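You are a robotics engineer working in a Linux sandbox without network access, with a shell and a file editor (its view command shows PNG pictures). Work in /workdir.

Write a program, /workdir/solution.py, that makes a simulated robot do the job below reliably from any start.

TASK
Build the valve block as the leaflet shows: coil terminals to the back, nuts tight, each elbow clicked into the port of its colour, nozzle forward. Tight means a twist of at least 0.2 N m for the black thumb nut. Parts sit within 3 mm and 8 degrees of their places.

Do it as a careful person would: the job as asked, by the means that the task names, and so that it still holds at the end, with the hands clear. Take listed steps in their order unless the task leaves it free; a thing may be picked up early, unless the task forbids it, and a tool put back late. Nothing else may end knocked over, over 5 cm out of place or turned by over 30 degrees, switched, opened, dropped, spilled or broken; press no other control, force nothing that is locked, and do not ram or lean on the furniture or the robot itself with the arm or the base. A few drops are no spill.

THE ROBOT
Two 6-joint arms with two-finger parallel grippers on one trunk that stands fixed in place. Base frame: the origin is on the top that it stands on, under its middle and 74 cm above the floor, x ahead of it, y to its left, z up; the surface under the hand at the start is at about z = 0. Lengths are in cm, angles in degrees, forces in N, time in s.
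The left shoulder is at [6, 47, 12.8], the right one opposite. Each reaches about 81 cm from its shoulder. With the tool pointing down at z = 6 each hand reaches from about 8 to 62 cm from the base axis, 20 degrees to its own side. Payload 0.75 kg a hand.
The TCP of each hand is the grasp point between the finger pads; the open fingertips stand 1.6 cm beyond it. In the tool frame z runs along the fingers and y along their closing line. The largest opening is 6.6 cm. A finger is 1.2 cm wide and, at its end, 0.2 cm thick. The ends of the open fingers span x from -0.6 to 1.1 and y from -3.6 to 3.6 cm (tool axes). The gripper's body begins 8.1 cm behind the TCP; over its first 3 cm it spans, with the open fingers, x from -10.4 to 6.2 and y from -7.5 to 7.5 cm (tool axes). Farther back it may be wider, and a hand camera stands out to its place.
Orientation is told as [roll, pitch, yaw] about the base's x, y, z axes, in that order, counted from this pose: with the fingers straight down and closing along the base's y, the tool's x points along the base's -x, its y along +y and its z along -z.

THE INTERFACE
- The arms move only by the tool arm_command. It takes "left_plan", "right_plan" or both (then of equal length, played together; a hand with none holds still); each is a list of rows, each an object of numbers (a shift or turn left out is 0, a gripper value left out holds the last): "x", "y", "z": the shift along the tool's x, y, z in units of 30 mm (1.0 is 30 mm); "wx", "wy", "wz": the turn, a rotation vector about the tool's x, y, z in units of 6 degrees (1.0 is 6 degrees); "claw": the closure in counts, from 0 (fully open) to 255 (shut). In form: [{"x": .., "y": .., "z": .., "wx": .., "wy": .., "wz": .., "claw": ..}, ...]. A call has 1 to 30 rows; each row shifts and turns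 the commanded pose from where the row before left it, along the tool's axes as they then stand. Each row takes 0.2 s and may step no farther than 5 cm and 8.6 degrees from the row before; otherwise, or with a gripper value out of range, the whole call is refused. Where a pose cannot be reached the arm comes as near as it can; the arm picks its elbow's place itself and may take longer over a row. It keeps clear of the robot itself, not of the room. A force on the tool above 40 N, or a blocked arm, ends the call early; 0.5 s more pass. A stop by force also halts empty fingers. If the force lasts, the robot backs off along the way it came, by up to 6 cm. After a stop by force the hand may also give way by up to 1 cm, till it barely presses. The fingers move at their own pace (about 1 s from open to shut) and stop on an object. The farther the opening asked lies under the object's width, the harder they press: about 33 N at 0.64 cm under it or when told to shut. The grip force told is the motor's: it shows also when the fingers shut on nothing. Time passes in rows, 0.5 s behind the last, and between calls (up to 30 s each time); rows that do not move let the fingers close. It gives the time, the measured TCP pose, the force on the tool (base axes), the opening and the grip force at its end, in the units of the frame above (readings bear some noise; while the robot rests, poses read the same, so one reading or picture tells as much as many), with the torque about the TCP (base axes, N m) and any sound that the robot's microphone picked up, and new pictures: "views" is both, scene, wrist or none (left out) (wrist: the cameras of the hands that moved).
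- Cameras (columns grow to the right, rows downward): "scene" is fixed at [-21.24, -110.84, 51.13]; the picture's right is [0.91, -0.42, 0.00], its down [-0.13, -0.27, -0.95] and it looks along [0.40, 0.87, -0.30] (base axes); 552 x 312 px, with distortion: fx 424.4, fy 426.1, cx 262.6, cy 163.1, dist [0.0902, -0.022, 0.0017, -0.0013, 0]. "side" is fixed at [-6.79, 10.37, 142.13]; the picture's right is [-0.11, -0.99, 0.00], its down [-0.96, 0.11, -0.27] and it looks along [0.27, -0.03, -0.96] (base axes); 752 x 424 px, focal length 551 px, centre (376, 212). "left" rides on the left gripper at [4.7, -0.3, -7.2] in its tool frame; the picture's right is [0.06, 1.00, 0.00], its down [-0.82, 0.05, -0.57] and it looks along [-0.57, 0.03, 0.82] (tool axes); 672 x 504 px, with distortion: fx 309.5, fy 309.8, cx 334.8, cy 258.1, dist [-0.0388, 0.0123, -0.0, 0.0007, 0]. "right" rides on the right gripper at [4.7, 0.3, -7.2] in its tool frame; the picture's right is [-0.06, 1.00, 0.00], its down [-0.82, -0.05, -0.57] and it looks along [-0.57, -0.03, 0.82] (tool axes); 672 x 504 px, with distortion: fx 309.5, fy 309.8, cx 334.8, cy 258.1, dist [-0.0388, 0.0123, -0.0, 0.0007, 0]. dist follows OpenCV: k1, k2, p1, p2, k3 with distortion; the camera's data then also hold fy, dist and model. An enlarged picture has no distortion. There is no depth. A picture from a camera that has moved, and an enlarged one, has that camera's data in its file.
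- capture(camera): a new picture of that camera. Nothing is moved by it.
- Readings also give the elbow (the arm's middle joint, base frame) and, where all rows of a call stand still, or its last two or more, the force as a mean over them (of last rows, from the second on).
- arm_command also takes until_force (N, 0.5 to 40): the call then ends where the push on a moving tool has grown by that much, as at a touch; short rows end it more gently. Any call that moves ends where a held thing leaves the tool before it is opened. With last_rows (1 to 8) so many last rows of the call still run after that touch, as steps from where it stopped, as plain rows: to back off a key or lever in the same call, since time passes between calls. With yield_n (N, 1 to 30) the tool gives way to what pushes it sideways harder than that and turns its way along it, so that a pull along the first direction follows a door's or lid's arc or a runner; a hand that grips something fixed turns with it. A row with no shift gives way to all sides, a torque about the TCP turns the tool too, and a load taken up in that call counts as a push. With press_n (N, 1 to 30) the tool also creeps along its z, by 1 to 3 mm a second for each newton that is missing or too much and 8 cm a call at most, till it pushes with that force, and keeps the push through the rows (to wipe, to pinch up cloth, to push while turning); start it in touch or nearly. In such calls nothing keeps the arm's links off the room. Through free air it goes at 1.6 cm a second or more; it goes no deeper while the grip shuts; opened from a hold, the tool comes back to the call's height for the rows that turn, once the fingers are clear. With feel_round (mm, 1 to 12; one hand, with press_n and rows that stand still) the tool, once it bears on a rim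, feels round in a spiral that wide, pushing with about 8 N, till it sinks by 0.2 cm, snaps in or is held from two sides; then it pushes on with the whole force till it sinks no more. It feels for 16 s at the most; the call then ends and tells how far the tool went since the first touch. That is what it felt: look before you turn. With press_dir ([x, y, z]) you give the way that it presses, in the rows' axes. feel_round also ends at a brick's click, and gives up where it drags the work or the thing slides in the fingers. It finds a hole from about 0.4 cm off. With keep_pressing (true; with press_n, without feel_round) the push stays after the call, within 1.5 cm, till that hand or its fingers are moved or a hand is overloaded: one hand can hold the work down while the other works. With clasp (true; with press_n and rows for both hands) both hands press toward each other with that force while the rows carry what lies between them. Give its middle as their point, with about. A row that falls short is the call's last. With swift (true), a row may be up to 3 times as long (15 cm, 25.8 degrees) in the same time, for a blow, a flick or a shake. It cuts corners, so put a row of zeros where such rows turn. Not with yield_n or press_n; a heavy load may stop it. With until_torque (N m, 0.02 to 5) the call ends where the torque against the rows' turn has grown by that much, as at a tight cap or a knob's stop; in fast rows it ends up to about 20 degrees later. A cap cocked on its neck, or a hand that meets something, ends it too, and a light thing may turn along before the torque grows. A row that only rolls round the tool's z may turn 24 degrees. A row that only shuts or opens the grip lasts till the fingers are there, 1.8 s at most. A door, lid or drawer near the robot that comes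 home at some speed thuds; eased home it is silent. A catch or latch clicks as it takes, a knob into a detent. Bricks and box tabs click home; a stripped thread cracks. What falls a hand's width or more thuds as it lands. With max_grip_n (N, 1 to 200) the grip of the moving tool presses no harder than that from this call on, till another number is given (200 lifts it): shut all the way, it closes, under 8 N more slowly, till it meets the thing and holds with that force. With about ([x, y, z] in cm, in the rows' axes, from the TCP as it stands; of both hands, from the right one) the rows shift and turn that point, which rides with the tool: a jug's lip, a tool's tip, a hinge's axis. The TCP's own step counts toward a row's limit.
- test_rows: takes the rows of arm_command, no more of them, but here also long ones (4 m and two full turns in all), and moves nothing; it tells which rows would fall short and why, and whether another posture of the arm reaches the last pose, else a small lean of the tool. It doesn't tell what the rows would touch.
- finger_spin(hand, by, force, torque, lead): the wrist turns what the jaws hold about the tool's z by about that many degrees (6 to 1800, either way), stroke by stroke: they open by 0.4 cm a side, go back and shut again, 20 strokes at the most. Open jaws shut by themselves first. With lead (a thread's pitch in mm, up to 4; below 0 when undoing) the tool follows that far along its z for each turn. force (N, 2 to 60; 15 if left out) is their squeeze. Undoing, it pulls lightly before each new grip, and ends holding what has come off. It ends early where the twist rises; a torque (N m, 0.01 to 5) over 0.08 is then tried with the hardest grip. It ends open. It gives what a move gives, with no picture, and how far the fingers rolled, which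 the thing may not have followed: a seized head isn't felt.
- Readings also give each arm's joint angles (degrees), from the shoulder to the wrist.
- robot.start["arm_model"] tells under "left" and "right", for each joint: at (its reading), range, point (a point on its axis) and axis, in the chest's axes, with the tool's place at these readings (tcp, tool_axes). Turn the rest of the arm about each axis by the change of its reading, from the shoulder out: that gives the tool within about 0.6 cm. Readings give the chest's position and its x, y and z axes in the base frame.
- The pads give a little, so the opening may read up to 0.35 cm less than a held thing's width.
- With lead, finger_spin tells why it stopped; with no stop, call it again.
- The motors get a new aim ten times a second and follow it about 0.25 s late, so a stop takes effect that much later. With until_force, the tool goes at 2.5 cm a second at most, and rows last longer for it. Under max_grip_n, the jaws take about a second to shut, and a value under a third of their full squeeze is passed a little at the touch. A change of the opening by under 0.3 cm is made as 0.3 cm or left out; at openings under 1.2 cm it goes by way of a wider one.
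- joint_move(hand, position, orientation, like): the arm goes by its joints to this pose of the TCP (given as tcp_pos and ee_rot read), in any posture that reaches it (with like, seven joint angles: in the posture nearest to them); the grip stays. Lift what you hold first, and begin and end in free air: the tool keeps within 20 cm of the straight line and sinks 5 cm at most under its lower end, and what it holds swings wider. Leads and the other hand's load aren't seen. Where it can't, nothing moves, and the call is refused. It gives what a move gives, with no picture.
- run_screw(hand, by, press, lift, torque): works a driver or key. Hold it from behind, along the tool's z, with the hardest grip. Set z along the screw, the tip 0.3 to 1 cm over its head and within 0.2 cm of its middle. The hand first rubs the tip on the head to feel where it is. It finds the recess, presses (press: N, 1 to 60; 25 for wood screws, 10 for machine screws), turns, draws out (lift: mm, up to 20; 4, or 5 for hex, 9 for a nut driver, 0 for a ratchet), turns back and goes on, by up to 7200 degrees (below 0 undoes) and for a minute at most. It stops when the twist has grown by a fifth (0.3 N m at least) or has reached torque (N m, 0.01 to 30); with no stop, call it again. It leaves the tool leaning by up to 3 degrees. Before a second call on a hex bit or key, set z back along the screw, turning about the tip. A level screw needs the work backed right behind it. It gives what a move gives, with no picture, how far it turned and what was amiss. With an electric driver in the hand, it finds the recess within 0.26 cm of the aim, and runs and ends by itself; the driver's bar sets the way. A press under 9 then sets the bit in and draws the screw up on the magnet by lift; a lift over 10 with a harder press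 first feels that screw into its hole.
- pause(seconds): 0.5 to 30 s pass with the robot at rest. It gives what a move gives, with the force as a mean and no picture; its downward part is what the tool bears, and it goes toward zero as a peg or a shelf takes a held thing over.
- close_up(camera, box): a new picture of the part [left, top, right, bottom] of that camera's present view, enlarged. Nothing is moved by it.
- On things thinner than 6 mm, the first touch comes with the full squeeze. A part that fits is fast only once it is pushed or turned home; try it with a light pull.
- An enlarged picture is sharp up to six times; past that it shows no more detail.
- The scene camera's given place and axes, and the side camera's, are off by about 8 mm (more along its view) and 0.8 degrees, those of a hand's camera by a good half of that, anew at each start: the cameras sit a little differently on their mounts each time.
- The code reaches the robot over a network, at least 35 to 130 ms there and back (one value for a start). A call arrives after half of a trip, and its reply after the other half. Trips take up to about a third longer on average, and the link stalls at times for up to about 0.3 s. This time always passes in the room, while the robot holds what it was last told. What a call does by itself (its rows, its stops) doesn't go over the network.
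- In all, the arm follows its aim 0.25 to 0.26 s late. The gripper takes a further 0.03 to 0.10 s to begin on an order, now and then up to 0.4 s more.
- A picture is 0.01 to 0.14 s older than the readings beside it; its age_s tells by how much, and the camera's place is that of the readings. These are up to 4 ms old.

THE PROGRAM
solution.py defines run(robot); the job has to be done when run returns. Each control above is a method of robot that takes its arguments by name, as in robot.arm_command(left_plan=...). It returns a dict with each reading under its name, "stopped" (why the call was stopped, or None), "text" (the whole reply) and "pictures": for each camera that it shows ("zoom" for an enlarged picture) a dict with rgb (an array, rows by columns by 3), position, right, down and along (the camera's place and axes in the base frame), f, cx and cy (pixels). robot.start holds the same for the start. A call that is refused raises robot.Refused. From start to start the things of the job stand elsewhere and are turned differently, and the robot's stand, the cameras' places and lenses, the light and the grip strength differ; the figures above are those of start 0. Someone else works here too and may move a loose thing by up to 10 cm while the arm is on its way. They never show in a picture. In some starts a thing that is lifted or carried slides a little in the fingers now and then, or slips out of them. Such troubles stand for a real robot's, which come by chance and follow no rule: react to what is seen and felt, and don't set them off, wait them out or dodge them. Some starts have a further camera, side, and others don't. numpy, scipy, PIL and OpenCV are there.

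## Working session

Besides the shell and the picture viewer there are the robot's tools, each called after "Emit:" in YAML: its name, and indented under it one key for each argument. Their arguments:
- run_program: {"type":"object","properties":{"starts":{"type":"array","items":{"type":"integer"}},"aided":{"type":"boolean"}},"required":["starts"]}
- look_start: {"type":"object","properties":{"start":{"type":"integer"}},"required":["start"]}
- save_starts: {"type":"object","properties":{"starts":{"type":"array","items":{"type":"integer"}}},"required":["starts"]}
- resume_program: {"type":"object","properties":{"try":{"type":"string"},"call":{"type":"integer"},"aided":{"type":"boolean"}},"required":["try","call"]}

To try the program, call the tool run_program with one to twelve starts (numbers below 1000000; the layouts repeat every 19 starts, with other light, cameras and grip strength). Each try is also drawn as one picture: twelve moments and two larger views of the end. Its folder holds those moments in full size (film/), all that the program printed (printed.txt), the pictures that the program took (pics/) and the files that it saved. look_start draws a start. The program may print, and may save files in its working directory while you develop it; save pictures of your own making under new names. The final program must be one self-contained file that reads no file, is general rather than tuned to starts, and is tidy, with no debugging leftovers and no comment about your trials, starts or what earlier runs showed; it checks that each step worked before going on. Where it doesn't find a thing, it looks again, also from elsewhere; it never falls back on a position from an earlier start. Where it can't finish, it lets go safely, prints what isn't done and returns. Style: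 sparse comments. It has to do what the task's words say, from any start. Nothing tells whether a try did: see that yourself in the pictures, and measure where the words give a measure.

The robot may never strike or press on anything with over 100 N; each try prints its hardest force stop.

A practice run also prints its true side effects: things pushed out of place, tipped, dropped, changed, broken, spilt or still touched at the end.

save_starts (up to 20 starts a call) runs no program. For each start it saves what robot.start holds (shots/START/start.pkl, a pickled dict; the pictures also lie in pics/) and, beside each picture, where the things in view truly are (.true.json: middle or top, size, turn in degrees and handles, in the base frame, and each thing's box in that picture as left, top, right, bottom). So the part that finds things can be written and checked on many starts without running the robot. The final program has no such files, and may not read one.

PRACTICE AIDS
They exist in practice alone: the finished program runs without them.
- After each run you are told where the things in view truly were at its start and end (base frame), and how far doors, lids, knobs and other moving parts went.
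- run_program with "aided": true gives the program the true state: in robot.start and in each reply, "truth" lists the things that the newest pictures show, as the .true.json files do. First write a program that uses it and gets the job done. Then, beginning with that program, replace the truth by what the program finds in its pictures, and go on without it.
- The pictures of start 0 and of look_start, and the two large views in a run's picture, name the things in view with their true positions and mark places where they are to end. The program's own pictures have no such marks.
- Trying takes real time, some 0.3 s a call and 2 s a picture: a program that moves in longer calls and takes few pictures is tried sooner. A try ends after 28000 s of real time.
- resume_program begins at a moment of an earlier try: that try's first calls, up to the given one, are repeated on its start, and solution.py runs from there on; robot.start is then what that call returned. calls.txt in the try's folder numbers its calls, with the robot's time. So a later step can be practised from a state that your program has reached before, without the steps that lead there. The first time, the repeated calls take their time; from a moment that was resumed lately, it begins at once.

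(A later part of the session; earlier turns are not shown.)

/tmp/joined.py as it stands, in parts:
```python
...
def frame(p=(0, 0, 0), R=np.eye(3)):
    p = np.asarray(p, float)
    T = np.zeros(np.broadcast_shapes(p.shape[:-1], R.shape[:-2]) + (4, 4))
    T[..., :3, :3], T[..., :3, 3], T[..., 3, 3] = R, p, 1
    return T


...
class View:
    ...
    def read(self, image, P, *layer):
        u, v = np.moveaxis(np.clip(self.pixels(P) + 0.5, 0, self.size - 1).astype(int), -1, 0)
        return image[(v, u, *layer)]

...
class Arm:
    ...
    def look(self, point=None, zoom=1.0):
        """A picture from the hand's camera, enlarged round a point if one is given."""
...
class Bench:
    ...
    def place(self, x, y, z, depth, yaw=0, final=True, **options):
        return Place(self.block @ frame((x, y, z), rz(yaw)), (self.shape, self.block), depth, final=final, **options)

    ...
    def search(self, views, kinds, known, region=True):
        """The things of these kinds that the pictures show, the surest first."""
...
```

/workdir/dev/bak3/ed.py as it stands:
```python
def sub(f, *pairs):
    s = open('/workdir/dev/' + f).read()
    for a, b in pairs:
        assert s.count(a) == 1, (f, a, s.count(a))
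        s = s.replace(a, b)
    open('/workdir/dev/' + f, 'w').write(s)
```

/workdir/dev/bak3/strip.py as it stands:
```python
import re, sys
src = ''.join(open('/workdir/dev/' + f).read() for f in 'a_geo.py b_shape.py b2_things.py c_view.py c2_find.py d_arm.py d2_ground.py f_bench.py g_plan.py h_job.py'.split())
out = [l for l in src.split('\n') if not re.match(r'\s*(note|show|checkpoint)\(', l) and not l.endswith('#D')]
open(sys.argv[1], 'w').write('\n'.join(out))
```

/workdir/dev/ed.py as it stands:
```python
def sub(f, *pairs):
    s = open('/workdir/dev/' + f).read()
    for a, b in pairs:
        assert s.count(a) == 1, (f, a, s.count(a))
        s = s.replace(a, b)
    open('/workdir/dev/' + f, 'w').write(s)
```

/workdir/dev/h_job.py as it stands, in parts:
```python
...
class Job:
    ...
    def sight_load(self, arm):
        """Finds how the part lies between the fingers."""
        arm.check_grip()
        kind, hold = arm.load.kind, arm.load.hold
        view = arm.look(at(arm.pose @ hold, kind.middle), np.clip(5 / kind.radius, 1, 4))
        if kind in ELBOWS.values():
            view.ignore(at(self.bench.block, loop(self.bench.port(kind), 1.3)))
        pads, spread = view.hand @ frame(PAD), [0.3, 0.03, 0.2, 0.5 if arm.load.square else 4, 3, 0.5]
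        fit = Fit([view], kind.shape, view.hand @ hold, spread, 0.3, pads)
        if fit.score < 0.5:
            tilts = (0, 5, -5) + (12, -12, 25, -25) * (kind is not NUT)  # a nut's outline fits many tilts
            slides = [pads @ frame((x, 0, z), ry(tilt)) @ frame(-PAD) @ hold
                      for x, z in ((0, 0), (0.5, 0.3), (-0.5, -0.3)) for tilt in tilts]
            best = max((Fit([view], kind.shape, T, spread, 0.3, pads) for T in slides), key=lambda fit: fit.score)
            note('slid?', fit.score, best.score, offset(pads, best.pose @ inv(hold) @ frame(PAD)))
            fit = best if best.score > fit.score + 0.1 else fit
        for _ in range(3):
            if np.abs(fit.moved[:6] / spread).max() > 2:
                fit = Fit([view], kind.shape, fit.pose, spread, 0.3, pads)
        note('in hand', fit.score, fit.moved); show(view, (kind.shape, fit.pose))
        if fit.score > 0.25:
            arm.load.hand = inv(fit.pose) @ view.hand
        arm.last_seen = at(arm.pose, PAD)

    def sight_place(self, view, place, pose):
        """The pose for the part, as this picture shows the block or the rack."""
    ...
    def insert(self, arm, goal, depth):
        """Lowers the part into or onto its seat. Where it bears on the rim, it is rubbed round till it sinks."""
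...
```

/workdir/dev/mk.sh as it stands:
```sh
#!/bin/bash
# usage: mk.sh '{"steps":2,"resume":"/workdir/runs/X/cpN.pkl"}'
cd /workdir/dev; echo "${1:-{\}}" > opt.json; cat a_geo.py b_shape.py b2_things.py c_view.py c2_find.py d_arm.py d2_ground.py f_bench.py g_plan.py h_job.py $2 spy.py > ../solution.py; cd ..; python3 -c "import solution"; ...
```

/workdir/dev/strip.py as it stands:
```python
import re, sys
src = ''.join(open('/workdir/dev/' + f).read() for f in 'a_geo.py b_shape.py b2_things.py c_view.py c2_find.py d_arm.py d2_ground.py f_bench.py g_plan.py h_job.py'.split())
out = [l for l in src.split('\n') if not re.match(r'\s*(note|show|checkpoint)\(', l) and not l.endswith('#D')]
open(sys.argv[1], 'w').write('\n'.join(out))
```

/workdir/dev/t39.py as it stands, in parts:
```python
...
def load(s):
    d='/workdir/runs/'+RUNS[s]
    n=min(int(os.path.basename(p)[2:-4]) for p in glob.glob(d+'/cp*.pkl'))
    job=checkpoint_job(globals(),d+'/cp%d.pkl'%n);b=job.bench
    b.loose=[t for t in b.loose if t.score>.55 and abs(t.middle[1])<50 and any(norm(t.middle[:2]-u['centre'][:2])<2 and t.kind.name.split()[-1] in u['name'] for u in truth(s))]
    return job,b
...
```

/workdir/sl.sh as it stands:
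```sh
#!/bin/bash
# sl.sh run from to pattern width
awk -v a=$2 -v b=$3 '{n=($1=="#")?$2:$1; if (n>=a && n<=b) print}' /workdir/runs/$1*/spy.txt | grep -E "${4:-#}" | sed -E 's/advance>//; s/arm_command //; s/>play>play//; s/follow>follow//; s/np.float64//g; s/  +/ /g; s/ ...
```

```bash
cd /workdir; python3 - <<'EOF'
import glob, os, re, numpy as np
from scipy.spatial.transform import Rotation as Ro
rows = {}
for d in sorted(glob.glob('runs/05[2-5]*') + glob.glob('runs/06[267]*')):
    if not os.path.exists(d + '/spy.txt'): continue
    k = ''; lines = open(d + '/spy.txt').read().splitlines(); put = ''; rot = None
    for i, l in enumerate(lines):
        if 'checkpoint' in l: k = l.split()[-1]
        if ' put ' in l and '#' in l: put = l.split()[3]
        m = re.search(r'\] \[(-?[\d.]+), (-?[\d.]+), (-?[\d.]+)\]', l)
        if m and '#' not in l: rot = [float(x) for x in m.groups()]
        if 'INSERTED' in l:
            R = Ro.from_euler('xyz', rot, degrees=True).as_matrix() @ np.diag([-1, 1, -1]); z = R[:2, 2]
            it = [x.split() for x in re.sub(r'.*(STUCK|INSERTED)', '', l).split(';') if ':' in x]
            ins = [x for x in it if float(x[4]) < -3.5][:1]
            if not ins or np.hypot(*z) < 0.4: continue
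            u = z / np.hypot(*z); p = np.array([float(ins[0][1]), float(ins[0][2])])
            rows.setdefault((k, put, 'camera low' if R[2, 0] < 0 else 'camera high'), []).append((p @ u, p @ [-u[1], u[0]], int(it[-1][0][:-1]), np.hypot(*z)))
for k, v in sorted(rows.items()):
    v = np.array(v); print(k, len(v), 'mean', v.mean(0).round(2), 'sd', v.std(0).round(2))
EOF
```

```text
('coil', 'final', 'camera high') 2 mean [0.12 0.68 0.5  0.51] sd [0.69 0.6  0.5  0.02]
('coil', 'final', 'camera low') 13 mean [0.28 0.1  1.15 0.56] sd [0.87 0.95 1.66 0.1 ]
('elbow', 'final', 'camera high') 1 mean [-1.6  -0.31  2.    0.62] sd [0. 0. 0. 0.]
('elbow', 'final', 'camera low') 14 mean [-0.4  -0.05  1.14  0.54] sd [0.42 0.53 1.25 0.07]
('elbow', 'stop', 'camera high') 108 mean [-0.14 -0.03  0.33  0.67] sd [0.81 0.38 0.85 0.08]
('elbow', 'stop', 'camera low') 88 mean [-0.73  0.22  0.95  0.77] sd [0.72 0.37 1.6  0.02]
('nut', 'final', 'camera high') 6 mean [-0.47 -0.33  0.33  0.59] sd [0.45 0.25 0.47 0.05]
('nut', 'final', 'camera low') 19 mean [0.22 0.1  0.05 0.5 ] sd [0.38 0.53 0.22 0.04]
('plunger', 'final', 'camera high') 15 mean [-0.07  0.07  1.2   0.53] sd [1.16 0.57 1.56 0.08]
('plunger', 'final', 'camera low') 3 mean [-0.46 -0.94  2.67  0.75] sd [1.18 0.95 2.36 0.07]
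```

```bash
cd /workdir/dev; cat > /tmp/e.py <<'EOF'
from ed import sub
sub('h_job.py', ("""        for _ in range(3):
            aim = self.sight_place(arm.look(), place, pose)
            if self.insert(arm, aim @ arm.load.hand, place.depth):
""", """        for short in 0.06, 0.25, 0, 0.35:  # pressing drives the tip of a leaning hand forward
            aim = self.sight_place(arm.look(), place, pose) @ arm.load.hand
            if self.insert(arm, frame(-short * aim[:3, 2] * (1, 1, 0)) @ aim, place.depth):
"""))
EOF
PYTHONPATH=. python3 /tmp/e.py; ./mk.sh '{"resume":"/workdir/runs/067_start91/cp717.pkl"}'; sed -n 712,720p /workdir/runs/067_start91/calls.txt | cut -c1-100
```

```text
712 1167.8 s arm_command
713 1167.8 s close_up
714 1169.3 s arm_command
715 1170.3 s arm_command
716 1171.8 s arm_command
717 1171.9 s close_up
718 1176.2 s test_rows
719 1180.0 s arm_command
720 1180.0 s close_up
```

Emit:
resume_program:
  try: "067_start91"
  call: 716

```text
start 91: the program ran to its end; ended at 1574 s after 259 calls; force stops 0; side effects: none; picture: runs/069_start91/film.png
truly, at the start (base frame, cm): valve plunger middle [17.6, 27.1, 1.4], turned -7.0 degrees; valve coil middle [35.4, 9.6, 1.4], turned 160.0 degrees; valve plunger middle [27.6, 33.4, 1.4], turned 138.0 degrees; valve coil middle [35.5, 15.4, 1.4], turned 8.0 degrees; valve plunger middle [28.0, 44.8, 1.4], turned 132.0 degrees; valve coil middle [28.4, 20.8, 1.4], turned 4.0 degrees; valve coil middle [26.4, 28.2, 1.4], turned 143.0 degrees; clamp bar middle [12.0, 10.3, 0.5], turned -92.0 degrees; red hose elbow middle [36.6, -20.4, 0.8], turned 35.0 degrees; yellow hose elbow middle [34.2, -3.7, 0.8], turned -54.0 degrees; green hose elbow middle [35.1, -10.9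, 0.8], turned 96.0 degrees; blue hose elbow middle [38.1, -29.8, 0.8], turned -120.0 degrees; black thumb nut middle [9.9, -6.8, 0.8], turned 139.0 degrees; black thumb nut middle [19.7, -12.4, 0.8], turned 163.0 degrees; air manifold middle [26.4, 5.0, 4.6], turned -90.0 degrees; leaflet middle [50.6, 5.2, 13.3], turned -91.0 degrees
truly, at the end (base frame, cm): valve plunger middle [26.9, 11.0, 4.4], turned 8.0 degrees; valve coil middle [27.2, 7.0, 4.4], turned -90.0 degrees; valve plunger middle [26.9, 3.0, 4.4], turned 146.0 degrees; valve coil middle [27.2, 11.0, 4.4], turned -89.0 degrees; valve plunger middle [26.9, -1.0, 4.4], turned 124.0 degrees; valve coil middle [27.1, 3.0, 4.4], turned -90.0 degrees; valve coil middle [27.1, -1.0, 4.4], turned -89.0 degrees; clamp bar middle [26.9, 5.1, 6.2], turned 90.0 degrees; red hose elbow middle [22.8, 11.0, 3.3], turned -90.0 degrees; yellow hose elbow middle [22.8, 7.0, 3.3], turned -90.0 degrees; green hose elbow middle [22.8, 3.0, 3.3], turned -90.0 degrees; blue hose elbow middle [22.8, -1.0, 3.3], turned -90.0 degrees; black thumb nut middle [26.9, 14.6, 7.4], turned 109.0 degrees; black thumb nut middle [26.9, -4.6, 7.5], turned 125.0 degrees; hex bolt middle [46.5, -46.7, 0.9], turned -89.0 degrees; air fitting middle [43.2, 57.2, 1.2], turned -94.0 degrees
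The valve block is built.
974 calls; 1 events: 876 right arm did not get to its pose
```

```bash
cd /workdir; ./sl.sh 069_start91 715 975 'INSERTED|STUCK|TROUBLE|put|inspect' 230; ./sl.sh 069_start91 868 890 '.' 260
```

```text
726 None build>fit_all>attempt>put>travel>route test_rows {'right_plan': 10} every row is in reach
727 1193.3 build>fit_all>attempt>put>travel> {'right_plan': 30} [31.36, -29.74, 9.67] [4.2, -47.2, 116.3] [4.5, 1.7, -1.2] 3.08 
728 1195.3 build>fit_all>attempt>put>travel> {'right_plan': 7} [31.72, -29.83, 6.23] [-1.5, -48.1, 121.8] [0.6, -0.1, 1.7] 3.08 
 # 728 put stop [ 32.73 -28.96 1.92] 1.3 2
729 None build>fit_all>attempt>put>sight_load>look>look close_up {'camera': 'right'} 
730 None build>fit_all>attempt>put>thread>look>look capture {'camera': 'right'} 
731 1197.1 build>fit_all>attempt>put>thread>insert>move> {'right_plan': 4} [31.62, -29.88, 5.38] [-1.6, -48.0, 121.7] [0.0, 0.7, 1.6] 3.08 
732 1198.3 build>fit_all>attempt>put>thread>insert>nudge {'right_plan': 3} [31.59, -29.95, 4.88] [-1.6, -48.0, 121.7] [0.9, 0.1, 1.4] 3.08 
733 1199.5 build>fit_all>attempt>put>thread>insert>nudge {'right_plan': 3} [31.59, -29.99, 4.72] [-1.4, -47.9, 121.4] [1.3, 1.0, 2.4] 3.08 
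734 1200.6 build>fit_all>attempt>put>thread>insert>nudge {'right_plan': 3} [31.59, -30.01, 4.68] [-1.3, -48.0, 121.1] [0.2, -1.7, 6.1] 3.08 
735 1206.1 build>fit_all>attempt>put>thread>insert>stir {'right_plan': 24} [31.56, -30.16, 4.31] [-1.0, -48.0, 120.8] [2.2, -0.6, 1.8] 3.08 
736 1207.2 build>fit_all>attempt>put>thread>insert>nudge {'right_plan': 3} [31.55, -30.16, 4.22] [-1.7, -48.1, 121.7] [1.0, -1.3, 1.8] 3.08 
737 1208.4 build>fit_all>attempt>put>thread>insert>nudge {'right_plan': 3} [31.57, -30.16, 3.81] [-1.8, -48.3, 121.8] [1.7, -2.0, 3.3] 3.08 
738 1209.6 build>fit_all>attempt>put>thread>insert>nudge {'right_plan': 3} [31.55, -30.13, 3.47] [-1.8, -48.3, 121.8] [1.4, -1.6, 0.8] 3.08 
 # 738 INSERTED 0: 0.7 0.0 -0.16 0.5 F1; 0: 0.7 -0.2 -0.39 0.1 F4; 1: 0.4 -1.5 -0.13 -4.5 F0; 1: 0.3 0.1 -0.13 -8.5 F2; 1: 0.1 0.4 -0.15 -11.9 F-1; 0.11
739 1210.8 build>fit_all>attempt>put>leave>push {'right_plan': 3} [31.55, -30.17, 3.39] [-1.8, -48.4, 121.8] [1.2, -0.7, 2.6] 3.08 
740 1211.9 build>fit_all>attempt>put>leave>release>grip {'right_plan': 1} [31.54, -30.17, 3.36] [-1.8, -48.3, 121.8] [1.7, -0.4, 0.4] 4.6 
741 1213.5 build>fit_all>attempt>put>leave>release>move> {'right_plan': 5} [32.51, -32.17, 5.24] [-0.8, -49.1, 120.3] [-0.1, -0.1, -2.7] 4.6 
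742 None build>fit_all>attempt>put>leave>confirm>sight_left>look>look close_up {'camera': 'right'} 
753 None build>fit_all>attempt>put>travel>route test_rows {'right_plan': 10} every row is in reach
754 1235.2 build>fit_all>attempt>put>travel> {'right_plan': 26} [23.59, 7.57, 6.56] [-0.2, -2.5, -0.2] [3.8, 13.0, -0.6] 1.48 
 # 754 put final [23.67 7.08 3. ] 1.4 0.0
755 None build>fit_all>attempt>put>sight_load>look>look close_up {'camera': 'right'} 
756 None build>fit_all>attempt>put>thread>look>look capture {'camera': 'right'} 
757 1237.1 build>fit_all>attempt>put>thread>insert>move> {'right_plan': 4} [23.68, 7.68, 6.74] [1.0, -0.9, -0.3] [3.6, 13.1, -0.7] 1.48 
758 1238.2 build>fit_all>attempt>put>thread>insert>nudge {'right_plan': 3} [23.58, 7.54, 6.6] [0.7, -0.5, -0.2] [-0.8, -0.7, -1.2] 1.48 
759 1239.4 build>fit_all>attempt>put>thread>insert>nudge {'right_plan': 3} [23.67, 7.75, 6.47] [1.5, -0.7, -0.2] [2.9, 9.6, 1.3] 1.48 
760 1240.6 build>fit_all>attempt>put>thread>insert>nudge {'right_plan': 3} [23.62, 7.68, 5.83] [1.2, -0.6, -0.2] [3.3, 11.0, 1.4] 1.48 
761 1241.8 build>fit_all>attempt>put>thread>insert>nudge {'right_plan': 3} [23.64, 7.57, 5.34] [1.2, -0.6, -0.3] [1.2, 6.7, -0.3] 1.48 
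762 1242.9 build>fit_all>attempt>put>thread>insert>nudge {'right_plan': 3} [23.64, 7.59, 5.19] [1.3, -0.6, -0.3] [1.8, 3.7, 1.8] 1.48 
763 1244.1 build>fit_all>attempt>put>thread>insert>nudge {'right_plan': 3} [23.65, 7.58, 4.79] [1.5, -0.6, -0.3] [1.7, 5.4, 9.4] 1.48 
 # 763 INSERTED 0: 0.8 1.6 0.03 3.8 F2; 0: 0.2 0.7 0.01 -2.6 F2; 0: 0.4 -0.3 -0.13 -7.5 F0; 0: 0.0 0.3 -0.14 -9.0 F2; 0: 0.1 0.3 -0.17 -13.0 F10; 0.1
764 1245.3 build>fit_all>attempt>put>leave>click>push {'right_plan': 3} [23.65, 7.57, 4.79] [1.7, -0.7, -0.3] [-0.7, 1.5, 12.0] 1.48 
765 1246.5 build>fit_all>attempt>put>leave>click>push {'right_plan': 3} [23.66, 7.57, 4.77] [1.9, -0.6, 0.1] [0.4, 0.4, 17.6] 1.48 
766 1247.6 build>fit_all>attempt>put>leave>click>push {'right_plan': 3} [23.66, 7.57, 4.76] [2.0, -0.6, 0.1] [-2.3, -4.9, 19.8] 1.48 
767 1248.8 build>fit_all>attempt>put>leave>click>push {'right_plan': 3} [23.64, 7.58, 4.67] [1.9, -0.6, 0.1] [1.4, 4.9, 29.8] 1.48 heard: snap
768 1250.0 build>fit_all>attempt>put>leave>push {'right_plan': 3} [23.63, 7.58, 4.68] [2.0, -0.6, 0.1] [-2.1, -6.2, 4.3] 1.48 
769 1251.3 build>fit_all>attempt>put>leave>release>grip {'right_plan': 1} [23.7, 7.77, 4.69] [2.5, -0.8, 0.1] [-1.5, -3.8, 0.0] 3.0 
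770 1252.9 build>fit_all>attempt>put>leave>release>move> {'right_plan': 5} [23.77, 7.38, 7.6] [1.8, -0.6, 0.0] [-0.1, -0.9, -3.4] 3.0 
771 None build>fit_all>attempt>put>leave>confirm>sight_left>view>use>park>travel>route test_rows {'right_plan': 9} every row is in reach
772 1259.0 build>fit_all>attempt>put>leave>confirm>sight_left>view>use>park>travel> {'right_plan': 27} [23.65, -38.57, 28.19] [0.9, -2.0, 0.2] [2.0, 2.6, 2.6] 6.6 
773 None build>fit_all>attempt>put>leave>confirm>sight_left>view>travel>route test_rows {'left_plan': 9} every row is in reach
774 1263.7 build>fit_all>attempt>put>leave>confirm>sight_left>view>travel> {'left_plan': 20} [24.75, 7.09, 9.81] [-3.3, 17.7, -60.0] [1.0, -0.3, 2.3] 6.6 
775 None build>fit_all>attempt>put>leave>confirm>sight_left>view>look>look capture {'camera': 'left'} 
776 None build>fit_all>attempt>next_part>inspect>view>use>park>travel>route test_rows {'left_plan': 9} every row is in reach
777 1269.5 build>fit_all>attempt>next_part>inspect>view>use>park>travel> {'left_plan': 20} [23.91, 37.92, 27.78] [-2.4, 3.5, -0.5] [2.9, -1.0, 2.9] 6.6 
778 None build>fit_all>attempt>next_part>inspect>view>travel>route test_rows {'right_plan': 9} every row is in reach
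779 1274.2 build>fit_all>attempt>next_part>inspect>view>travel> {'right_plan': 20} [35.21, -9.74, 9.67] [-2.7, 14.8, 80.1] [-3.8, -5.4, -0.5] 6.6 
780 None build>fit_all>attempt>next_part>inspect>view>look>look capture {'camera': 'right'} 
781 None build>fit_all>attempt>next_part>inspect>look>look close_up {'camera': 'right'} 
 # 781 inspect green elbow [ 35.28 -10.94 0.8 ] 0.86/0.85/0.0 0.79/0.21/0.0 0.67/0.89/0.0 0.64/0.34/0.0 0.62/0.58/0.0 [-0.02 0.17 0. 0.44 -0.18 -1.24 -0. ]
791 None build>fit_all>attempt>put>travel>route test_rows {'right_plan': 10} every row is in reach
792 1294.5 build>fit_all>attempt>put>travel> {'right_plan': 16} [19.34, -19.77, 3.62] [0.0, -13.3, 31.2] [0.4, 0.4, 2.4] 3.2 
 # 792 put stop [ 19.18 -20.18 0.8 ] 0.0 4
793 None build>fit_all>attempt>put>sight_load>look>look close_up {'camera': 'right'} 
794 1296.2 build>fit_all>attempt>put>move> {'right_plan': 4} [18.99, -19.69, 1.83] [0.5, -12.4, 31.4] [-0.6, -1.6, 7.3] 3.2 
795 1297.2 build>fit_all>attempt>put>leave>release>grip {'right_plan': 1} [18.67, -19.29, 1.83] [1.3, -12.6, 32.1] [-0.9, 2.9, 4.7] 4.64 
796 1298.8 build>fit_all>attempt>put>leave>release>move> {'right_plan': 5} [18.53, -20.18, 4.7] [0.2, -12.1, 31.3] [1.1, -0.6, -4.3] 4.68 
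797 None build>fit_all>attempt>put>leave>confirm>sight_left>look>look close_up {'camera': 'right'} 
808 None build>fit_all>attempt>put>travel>route test_rows {'right_plan': 10} every row is in reach
809 1324.6 build>fit_all>attempt>put>travel> {'right_plan': 30} [30.49, -20.99, 8.67] [21.8, 33.9, 1.1] [-2.9, -1.8, -0.2] 3.08 
810 1327.8 build>fit_all>attempt>put>travel> {'right_plan': 13} [32.98, -21.3, 5.74] [0.5, 37.2, -29.2] [1.4, 0.4, 1.6] 3.08 
 # 810 put stop [ 32.71 -20.16 1.91] 1.3 2
811 None build>fit_all>attempt>put>sight_load>look>look close_up {'camera': 'right'} 
812 None build>fit_all>attempt>put>thread>look>look capture {'camera': 'right'} 
813 1329.7 build>fit_all>attempt>put>thread>insert>move> {'right_plan': 4} [32.71, -21.42, 4.75] [0.5, 37.2, -29.5] [1.3, 1.9, 1.8] 3.08 
814 1330.8 build>fit_all>attempt>put>thread>insert>nudge {'right_plan': 3} [32.61, -21.45, 4.53] [0.5, 37.4, -29.0] [1.4, 0.5, 1.7] 3.08 
815 1332.0 build>fit_all>attempt>put>thread>insert>nudge {'right_plan': 3} [32.66, -21.45, 4.23] [0.5, 37.4, -29.0] [1.3, 0.2, 1.5] 3.08 
816 1333.2 build>fit_all>attempt>put>thread>insert>nudge {'right_plan': 3} [32.66, -21.44, 3.94] [0.5, 37.5, -29.0] [0.7, 1.2, 2.3] 3.08 
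817 1334.3 build>fit_all>attempt>put>thread>insert>nudge {'right_plan': 3} [32.66, -21.47, 3.7] [0.4, 37.5, -28.9] [0.2, -0.4, 2.4] 3.08 
818 1335.5 build>fit_all>attempt>put>thread>insert>nudge {'right_plan': 3} [32.73, -21.44, 3.26] [0.5, 37.3, -29.0] [0.8, -0.4, 1.8] 3.08 
819 1336.7 build>fit_all>attempt>put>thread>insert>nudge {'right_plan': 3} [32.69, -21.45, 2.96] [0.6, 37.4, -28.9] [3.5, -0.8, 7.8] 3.08 
 # 819 INSERTED 0: -0.0 0.2 0.00 -0.0 F-0; 0: -0.0 0.3 -0.01 -2.9 F0; 0: -0.1 -0.0 0.14 -5.3 F1; 0: 0.9 0.3 -0.04 -9.8 F0; 0: 0.5 0.3 -0.02 -12.7 F6; 0.03
820 1337.9 build>fit_all>attempt>put>leave>push {'right_plan': 3} [32.66, -21.42, 2.98] [0.7, 37.5, -28.9] [-1.1, -1.7, 0.7] 3.08 
821 1338.8 build>fit_all>attempt>put>leave>release>grip {'right_plan': 1} [32.72, -21.38, 2.94] [0.8, 37.4, -28.9] [-0.8, 0.1, 0.5] 4.6 
822 1340.2 build>fit_all>attempt>put>leave>release>move> {'right_plan': 4} [34.24, -22.55, 4.96] [-0.3, 37.9, -30.1] [-1.2, 0.7, -2.4] 4.6 
823 None build>fit_all>attempt>put>leave>confirm>sight_left>look>look close_up {'camera': 'right'} 
834 None build>fit_all>attempt>put>travel>route test_rows {'right_plan': 10} every row is in reach
835 1362.1 build>fit_all>attempt>put>travel> {'right_plan': 24} [24.05, 3.81, 7.91] [1.3, -2.5, 0.6] [-0.5, 0.9, 0.9] 1.48 
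 # 835 put final [23.69 3.08 3. ] 1.4 0.0
836 None build>fit_all>attempt>put>sight_load>look>look close_up {'camera': 'right'} 
837 None build>fit_all>attempt>put>thread>look>look capture {'camera': 'right'} 
838 1363.6 build>fit_all>attempt>put>thread>insert>settle {'right_plan': 2} [23.87, 3.54, 7.46] [0.7, -1.9, 1.0] [2.0, 6.3, 0.1] 1.48 
839 1365.0 build>fit_all>attempt>put>thread>insert>move> {'right_plan': 3} [23.9, 3.59, 6.75] [1.2, -2.3, 0.6] [3.5, 7.5, -0.2] 1.48 
840 1366.1 build>fit_all>attempt>put>thread>insert>nudge {'right_plan': 3} [23.83, 3.54, 6.59] [1.1, -2.3, 0.6] [3.3, 7.3, 0.1] 1.48 
841 1367.3 build>fit_all>attempt>put>thread>insert>nudge {'right_plan': 3} [23.67, 3.6, 6.36] [1.2, -2.4, 0.6] [2.4, 6.0, 0.4] 1.48 
842 1368.5 build>fit_all>attempt>put>thread>insert>nudge {'right_plan': 3} [23.67, 3.64, 6.09] [1.5, -2.5, 0.7] [2.5, 5.2, -0.2] 1.48 
843 1369.6 build>fit_all>attempt>put>thread>insert>nudge {'right_plan': 3} [23.67, 3.62, 5.87] [1.5, -2.6, 0.7] [2.3, 3.4, -0.2] 1.48 
844 1370.8 build>fit_all>attempt>put>thread>insert>nudge {'right_plan': 3} [23.69, 3.61, 5.39] [1.9, -2.6, 0.9] [0.6, 1.4, 1.9] 1.48 
845 1372.0 build>fit_all>attempt>put>thread>insert>nudge {'right_plan': 3} [23.68, 3.61, 4.97] [1.9, -2.6, 0.9] [-1.4, -2.8, 7.2] 1.48 
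 # 845 INSERTED 0: -0.5 -0.2 -0.23 1.0 F1; 0: -0.4 0.4 -0.14 -1.8 F0; 0: -0.3 0.2 -0.15 -4.0 F0; 0: 0.2 0.1 0.03 -8.8 F2; 0: 0.1 0.1 0.01 -13.0 F7; 0.1
846 1373.2 build>fit_all>attempt>put>leave>click>push {'right_plan': 3} [23.68, 3.59, 4.96] [2.2, -2.6, 1.1] [1.1, 0.8, 14.4] 1.48 
847 1374.5 build>fit_all>attempt>put>leave>click>push {'right_plan': 3} [23.68, 3.59, 4.95] [2.2, -2.5, 1.1] [1.8, 1.7, 18.0] 1.48 
848 1375.7 build>fit_all>attempt>put>leave>click>push {'right_plan': 3} [23.68, 3.59, 4.93] [2.2, -2.5, 1.1] [1.5, 2.4, 23.2] 1.48 
849 1376.8 build>fit_all>attempt>put>leave>click>push {'right_plan': 3} [23.71, 3.61, 4.84] [2.3, -2.6, 1.0] [1.3, -0.1, 28.3] 1.48 heard: snap
850 1378.0 build>fit_all>attempt>put>leave>push {'right_plan': 3} [23.72, 3.62, 4.85] [2.0, -2.5, 1.0] [-3.9, -10.0, 3.6] 1.48 
851 1379.1 build>fit_all>attempt>put>leave>release>grip {'right_plan': 1} [23.81, 3.89, 4.83] [2.7, -2.9, 1.2] [-1.1, -2.3, 0.6] 3.0 
852 1380.7 build>fit_all>attempt>put>leave>release>move> {'right_plan': 5} [23.52, 3.38, 7.33] [1.1, -2.2, 1.1] [-0.5, 0.0, -2.1] 3.0 
853 None build>fit_all>attempt>put>leave>confirm>sight_left>view>use>park>travel>route test_rows {'right_plan': 9} every row is in reach
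854 1386.4 build>fit_all>attempt>put>leave>confirm>sight_left>view>use>park>travel> {'right_plan': 25} [23.12, -38.4, 28.17] [1.2, -2.2, -0.4] [1.9, 1.5, 2.7] 6.6 
855 None build>fit_all>attempt>put>leave>confirm>sight_left>view>travel>route test_rows {'left_plan': 9} every row is in reach
856 1391.2 build>fit_all>attempt>put>leave>confirm>sight_left>view>travel> {'left_plan': 21} [24.94, 3.0, 9.55] [-3.5, 18.3, -60.3] [0.2, -1.5, 1.8] 6.6 
857 None build>fit_all>attempt>put>leave>confirm>sight_left>view>look>look capture {'camera': 'left'} 
858 None build>fit_all>attempt>next_part>inspect>view>use>park>travel>route test_rows {'left_plan': 9} every row is in reach
859 1397.8 build>fit_all>attempt>next_part>inspect>view>use>park>travel> {'left_plan': 21} [24.07, 37.76, 27.68] [-2.3, 3.3, -0.2] [3.7, -0.8, 2.4] 6.6 
860 None build>fit_all>attempt>next_part>inspect>view>travel>route test_rows {'right_plan': 9} every row is in reach
861 1401.1 build>fit_all>attempt>next_part>inspect>view>travel> {'right_plan': 13} [38.55, -29.28, 9.22] [-1.2, 14.1, 21.1] [-4.4, -2.4, 0.0] 6.6 
862 None build>fit_all>attempt>next_part>inspect>view>look>look capture {'camera': 'right'} 
863 None build>fit_all>attempt>next_part>inspect>look>look close_up {'camera': 'right'} 
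 # 863 inspect blue elbow [ 38.43 -29.66 0.8 ] 0.85/0.31/0.0 0.83/0.96/0.0 0.64/0.94/0.0 0.62/0.65/0.0 0.61/0.29/0.0 [ 0.09 -0.15 0.01 -0.05 0.07 -6.81 -0.01]
875 None build>fit_all>attempt>put>travel>route test_rows {'right_plan': 10} every row is in reach
876 1428.8 build>fit_all>attempt>put>travel> {'right_plan': 30} [31.68, -23.3, 9.4] [-15.6, 35.0, -41.4] [0.7, -0.3, 0.3] 0.0 stopped in row 23 (right hand): the held thing left the tool
 # 876 TROUBLE the right arm did not get to its pose
885 None build>fit_all>attempt>next_part>inspect>view>travel>route test_rows {'right_plan': 9} every row is in reach
886 1441.0 build>fit_all>attempt>next_part>inspect>view>travel> {'right_plan': 8} [24.46, -26.66, 9.8] [-2.0, 28.0, 40.4] [-0.1, 0.2, 2.1] 6.6 
887 None build>fit_all>attempt>next_part>inspect>view>look>look capture {'camera': 'right'} 
888 None build>fit_all>attempt>next_part>inspect>look>look close_up {'camera': 'right'} 
 # 888 inspect blue elbow [ 21.99 -28.97 1.6 ] 0.85/0.83/0.0 0.81/0.53/0.0 0.68/0.54/0.0 0.66/0.57/0.0 0.64/0.37/0.0 0.63/0.20/0.0 0.51/0.16/0.0 0.49/0.12/0.0 0.48/0.09/0.0 [-0.01 0.04 -0. 0.29 0.42 1.25 0. ]
897 None build>fit_all>attempt>put>travel>route test_rows {'right_plan': 10} every row is in reach
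898 1459.7 build>fit_all>attempt>put>travel> {'right_plan': 11} [26.71, -31.05, 3.17] [-1.4, -2.2, 31.4] [0.1, 0.0, 1.9] 1.48 
 # 898 put stop [ 25.78 -32.12 0.8 ] 0.0 7.2
899 None build>fit_all>attempt>put>sight_load>look>look close_up {'camera': 'right'} 
900 1461.2 build>fit_all>attempt>put>move> {'right_plan': 4} [26.7, -31.02, 1.71] [-0.9, -2.4, 31.5] [0.0, 1.0, 6.3] 1.48 
901 1463.0 build>fit_all>attempt>put>leave>release>grip {'right_plan': 1} [26.78, -30.99, 1.72] [-0.9, -2.6, 31.5] [0.1, 0.7, 0.9] 3.0 
902 1464.6 build>fit_all>attempt>put>leave>release>move> {'right_plan': 5} [26.45, -31.04, 4.71] [-0.6, -2.1, 31.8] [-0.7, -0.5, -3.0] 3.0 
903 None build>fit_all>attempt>put>leave>confirm>sight_left>look>look close_up {'camera': 'right'} 
913 None build>fit_all>attempt>put>travel>route test_rows {'right_plan': 10} every row is in reach
914 1486.5 build>fit_all>attempt>put>travel> {'right_plan': 30} [32.08, -20.99, 9.98] [-1.9, -50.6, 91.8] [3.7, 3.0, -1.4] 1.48 
915 1488.0 build>fit_all>attempt>put>travel> {'right_plan': 5} [32.08, -21.12, 6.22] [-2.2, -50.6, 92.1] [0.1, 1.3, 1.5] 1.48 
 # 915 put stop [ 32.71 -20.16 1.91] 1.3 2
916 None build>fit_all>attempt>put>sight_load>look>look close_up {'camera': 'right'} 
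917 None build>fit_all>attempt>put>thread>look>look capture {'camera': 'right'} 
918 1489.6 build>fit_all>attempt>put>thread>insert>settle {'right_plan': 2} [31.97, -21.48, 6.2] [-1.5, -49.8, 91.5] [2.5, 1.9, -2.5] 1.48 
919 1490.9 build>fit_all>attempt>put>thread>insert>move> {'right_plan': 4} [31.97, -21.48, 5.34] [-2.2, -50.0, 91.8] [1.0, -0.5, 1.4] 1.48 
920 1492.2 build>fit_all>attempt>put>thread>insert>nudge {'right_plan': 3} [31.81, -21.37, 5.13] [-2.1, -50.2, 92.3] [0.7, 0.0, 2.4] 1.48 
921 1493.4 build>fit_all>attempt>put>thread>insert>nudge {'right_plan': 3} [31.73, -21.38, 4.87] [-2.2, -50.1, 92.8] [0.1, 0.2, 1.7] 1.48 
922 1494.6 build>fit_all>attempt>put>thread>insert>nudge {'right_plan': 3} [31.77, -21.35, 4.52] [-2.0, -50.2, 92.6] [0.8, 0.0, 2.6] 1.48 
923 1495.7 build>fit_all>attempt>put>thread>insert>nudge {'right_plan': 3} [31.84, -21.32, 4.45] [-2.4, -50.3, 92.8] [-0.9, -3.6, 6.3] 1.48 
924 1501.1 build>fit_all>attempt>put>thread>insert>stir {'right_plan': 24} [31.81, -21.38, 4.14] [-1.8, -50.1, 92.0] [0.9, -0.6, -0.5] 1.48 
925 1502.3 build>fit_all>attempt>put>thread>insert>nudge {'right_plan': 3} [31.84, -21.37, 3.97] [-2.0, -50.2, 92.1] [0.7, -0.4, 2.0] 1.48 
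926 1503.5 build>fit_all>attempt>put>thread>insert>nudge {'right_plan': 3} [31.8, -21.35, 3.34] [-2.1, -50.2, 92.4] [-1.1, -1.4, 3.0] 1.48 
 # 926 INSERTED 0: -0.8 -0.0 0.39 1.5 F0; 0: -0.3 0.4 0.32 -2.0 F1; 0: 0.6 0.7 0.19 -2.6 F5; 1: 0.7 0.2 -0.23 -7.5 F1; 1: -0.2 0.2 -0.05 -13.7 F2; -0.07
927 1504.7 build>fit_all>attempt>put>leave>push {'right_plan': 3} [31.79, -21.35, 3.34] [-2.1, -50.3, 92.4] [1.1, -1.1, 3.3] 1.48 
928 1506.0 build>fit_all>attempt>put>leave>release>grip {'right_plan': 1} [31.79, -21.35, 3.35] [-2.1, -50.3, 92.5] [-0.5, 0.2, 0.4] 3.0 
929 1507.6 build>fit_all>attempt>put>leave>release>move> {'right_plan': 5} [31.71, -23.69, 5.27] [-1.2, -50.4, 91.4] [4.0, 2.2, -2.9] 3.0 
930 None build>fit_all>attempt>put>leave>confirm>sight_left>look>look close_up {'camera': 'right'} 
940 None build>fit_all>attempt>put>travel>route test_rows {'right_plan': 10} every row is in reach
941 1527.0 build>fit_all>attempt>put>travel> {'right_plan': 30} [23.65, -0.25, 7.83] [0.2, -7.9, 0.8] [0.2, 1.7, 0.9] 1.48 
942 1527.8 build>fit_all>attempt>put>travel> {'right_plan': 1} [23.57, -0.4, 7.3] [0.1, -7.8, 0.8] [-0.6, 1.7, 1.1] 1.48 
 # 942 put final [23.7 -0.92 3. ] 1.4 0.0
943 None build>fit_all>attempt>put>sight_load>look>look close_up {'camera': 'right'} 
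944 None build>fit_all>attempt>put>thread>look>look capture {'camera': 'right'} 
945 1529.4 build>fit_all>attempt>put>thread>insert>move> {'right_plan': 3} [23.38, -0.3, 6.92] [0.9, -6.9, 0.6] [0.9, 3.4, 1.4] 1.48 
946 1530.6 build>fit_all>attempt>put>thread>insert>nudge {'right_plan': 3} [23.4, -0.27, 6.81] [1.2, -7.0, 0.6] [1.0, 3.6, 1.3] 1.48 
947 1531.8 build>fit_all>attempt>put>thread>insert>nudge {'right_plan': 3} [23.39, -0.33, 6.4] [1.2, -7.0, 0.7] [0.3, 2.6, 1.8] 1.48 
948 1533.0 build>fit_all>attempt>put>thread>insert>nudge {'right_plan': 3} [23.43, -0.25, 6.25] [1.5, -7.1, 0.7] [0.4, 1.3, 1.5] 1.48 
949 1534.1 build>fit_all>attempt>put>thread>insert>nudge {'right_plan': 3} [23.43, -0.37, 5.78] [1.3, -7.1, 0.8] [-0.8, 0.8, 2.8] 1.48 
950 1535.3 build>fit_all>attempt>put>thread>insert>nudge {'right_plan': 3} [23.44, -0.35, 5.09] [1.2, -7.1, 1.1] [-0.7, 0.4, 2.7] 1.48 
951 1536.5 build>fit_all>attempt>put>thread>insert>nudge {'right_plan': 3} [23.43, -0.34, 4.95] [1.4, -7.2, 1.2] [-0.5, -0.3, 14.0] 1.48 
 # 951 INSERTED 0: -0.2 0.3 -0.18 1.6 F0; 0: 0.3 1.2 -0.16 0.1 F0; 0: 0.3 -0.1 -0.10 -4.6 F1; 0: 0.1 0.1 0.17 -11.5 F1; 0: 0.1 0.3 0.28 -12.9 F13; 0.11
952 1537.7 build>fit_all>attempt>put>leave>click>push {'right_plan': 3} [23.43, -0.33, 4.95] [1.5, -7.3, 1.2] [-0.1, 0.7, 13.1] 1.48 
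953 1538.8 build>fit_all>attempt>put>leave>click>push {'right_plan': 3} [23.42, -0.34, 4.94] [1.7, -7.3, 1.2] [-1.1, -0.6, 17.8] 1.48 
954 1540.0 build>fit_all>attempt>put>leave>click>push {'right_plan': 3} [23.42, -0.34, 4.92] [1.8, -7.2, 1.2] [1.8, 2.8, 22.5] 1.48 
955 1541.2 build>fit_all>attempt>put>leave>click>push {'right_plan': 3} [23.42, -0.35, 4.84] [2.0, -7.2, 1.2] [0.2, 2.9, 28.9] 1.48 heard: snap
956 1542.3 build>fit_all>attempt>put>leave>push {'right_plan': 3} [23.43, -0.36, 4.86] [1.9, -7.3, 1.2] [-4.0, -10.4, 2.3] 1.48 
957 1543.3 build>fit_all>attempt>put>leave>release>grip {'right_plan': 1} [23.46, -0.22, 4.76] [2.1, -7.3, 1.2] [-2.6, -6.0, -0.3] 3.0 
958 1544.9 build>fit_all>attempt>put>leave>release>move> {'right_plan': 5} [22.95, -0.75, 6.98] [0.9, -6.6, 1.3] [0.2, -0.9, -2.9] 3.0 
959 None build>fit_all>attempt>put>leave>confirm>sight_left>view>travel>route test_rows {'right_plan': 9} every row is in reach
960 1548.4 build>fit_all>attempt>put>leave>confirm>sight_left>view>travel> {'right_plan': 14} [24.49, -0.6, 10.21] [2.3, 13.3, -19.3] [1.0, 1.1, 1.8] 6.6 
961 None build>fit_all>attempt>put>leave>confirm>sight_left>view>look>look capture {'camera': 'right'} 
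868 1415.7 build>fit_all>attempt>pick>settle {'right_plan': 2} [37.16, -27.04, 3.18] [1.8, -40.4, -65.8] [1.5, 2.1, -1.7] 5.0 
869 1417.3 build>fit_all>attempt>pick>move> {'right_plan': 5} [37.9, -27.71, 2.14] [2.9, -40.1, -66.0] [0.6, 2.0, 6.4] 4.96 
870 1418.3 build>fit_all>attempt>pick>settle {'right_plan': 2} [37.92, -27.73, 2.11] [2.9, -40.1, -65.8] [6.1, 5.7, 10.2] 4.92 
871 1419.4 build>fit_all>attempt>pick>push {'right_plan': 3} [38.02, -27.7, 2.06] [3.0, -40.1, -65.3] [1.7, 2.3, 2.2] 4.96 
872 1420.6 build>fit_all>attempt>pick>grip {'right_plan': 1} [38.01, -27.71, 2.05] [3.1, -40.1, -65.4] [-0.4, 1.1, 2.1] 3.12 
 # 872 gripped [-0.12 0.54 -0.23 -1.42 -0.02 -0.06] 3.12 3.2 [-0.4 1.1 2.1]
873 1422.7 build>fit_all>attempt>lift>move> {'right_plan': 5, 'until_force': 20} [37.38, -28.21, 4.44] [1.1, -40.2, -64.3] [0.0, -0.1, -4.2] 3.12 
874 None build>fit_all>attempt>sight_load>look>look close_up {'camera': 'right'} 
 # 874 in hand 0.97 [ 0.01 0. -0.02 0.43 -0.1 0.15 -0. ]
875 None build>fit_all>attempt>put>travel>route test_rows {'right_plan': 10} every row is in reach
876 1428.8 build>fit_all>attempt>put>travel> {'right_plan': 30} [31.68, -23.3, 9.4] [-15.6, 35.0, -41.4] [0.7, -0.3, 0.3] 0.0 stopped in row 23 (right hand): the held thing left the tool
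 # 876 TROUBLE the right arm did not get to its pose
877 1430.2 build>fit_all>attempt>recover>release>grip {'right_plan': 1} [31.68, -23.3, 9.39] [-15.6, 35.0, -41.5] [-0.1, 0.7, -0.5] 4.56 
878 1431.5 build>fit_all>attempt>recover>release>move> {'right_plan': 4} [33.48, -23.93, 11.54] [-16.3, 34.8, -41.9] [-5.2, -3.0, -0.8] 4.56 
879 None build>fit_all>attempt>recover>view>travel>route test_rows {'right_plan': 9} every row is in reach
880 1434.0 build>fit_all>attempt>recover>view>travel> {'right_plan': 9} [37.75, -28.98, 17.91] [-0.2, 12.8, -19.7] [-0.1, 0.8, -1.1] 6.6 
881 None build>fit_all>attempt>recover>view>look>look capture {'camera': 'right'} 
882 None build>fit_all>attempt>recover>view>travel>route test_rows {'right_plan': 9} every row is in reach
883 1437.7 build>fit_all>attempt>recover>view>travel> {'right_plan': 11} [31.06, -22.58, 18.15] [-1.4, 12.9, 20.1] [4.3, 2.8, 1.3] 6.6 
884 None build>fit_all>attempt>recover>view>look>look capture {'camera': 'right'} 
 # 884 === checkpoint blue elbow
885 None build>fit_all>attempt>next_part>inspect>view>travel>route test_rows {'right_plan': 9} every row is in reach
886 1441.0 build>fit_all>attempt>next_part>inspect>view>travel> {'right_plan': 8} [24.46, -26.66, 9.8] [-2.0, 28.0, 40.4] [-0.1, 0.2, 2.1] 6.6 
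887 None build>fit_all>attempt>next_part>inspect>view>look>look capture {'camera': 'right'} 
888 None build>fit_all>attempt>next_part>inspect>look>look close_up {'camera': 'right'} 
 # 888 inspect blue elbow [ 21.99 -28.97 1.6 ] 0.85/0.83/0.0 0.81/0.53/0.0 0.68/0.54/0.0 0.66/0.57/0.0 0.64/0.37/0.0 0.63/0.20/0.0 0.51/0.16/0.0 0.49/0.12/0.0 0.48/0.09/0.0 [-0.01 0.04 -0. 0.29 0.42 1.25 0. ]
889 None build>fit_all>attempt>pick>travel>route test_rows {'right_plan': 10} every row is in reach
890 1450.0 build>fit_all>attempt>pick>travel> {'right_plan': 12} [22.87, -27.92, 4.89] [-0.5, -2.1, 32.8] [0.4, 0.7, 2.9] 3.4 
 # 890 pick right cost 18.91 tilt 0.51 width 1.6 3.4 True True
```

```bash
cd /workdir/dev; python3 strip.py /workdir/solution.py; cd /workdir; wc -l solution.py; grep -nE "note\(|show\(|checkpoint|pickle|truth|#D|open\(" solution.py; awk 'length > 120' solution.py | wc -l; python3 -c "import ast,sys; ast.parse(open('solution.py').read()); import solution; print('ok')"; python3 -m pyflakes solution.py 2>&1 | head; cp solution.py dev/bak/solution_070.py
```

```text
1801 solution.py
0
ok
python3.13: No module named pyflakes
```

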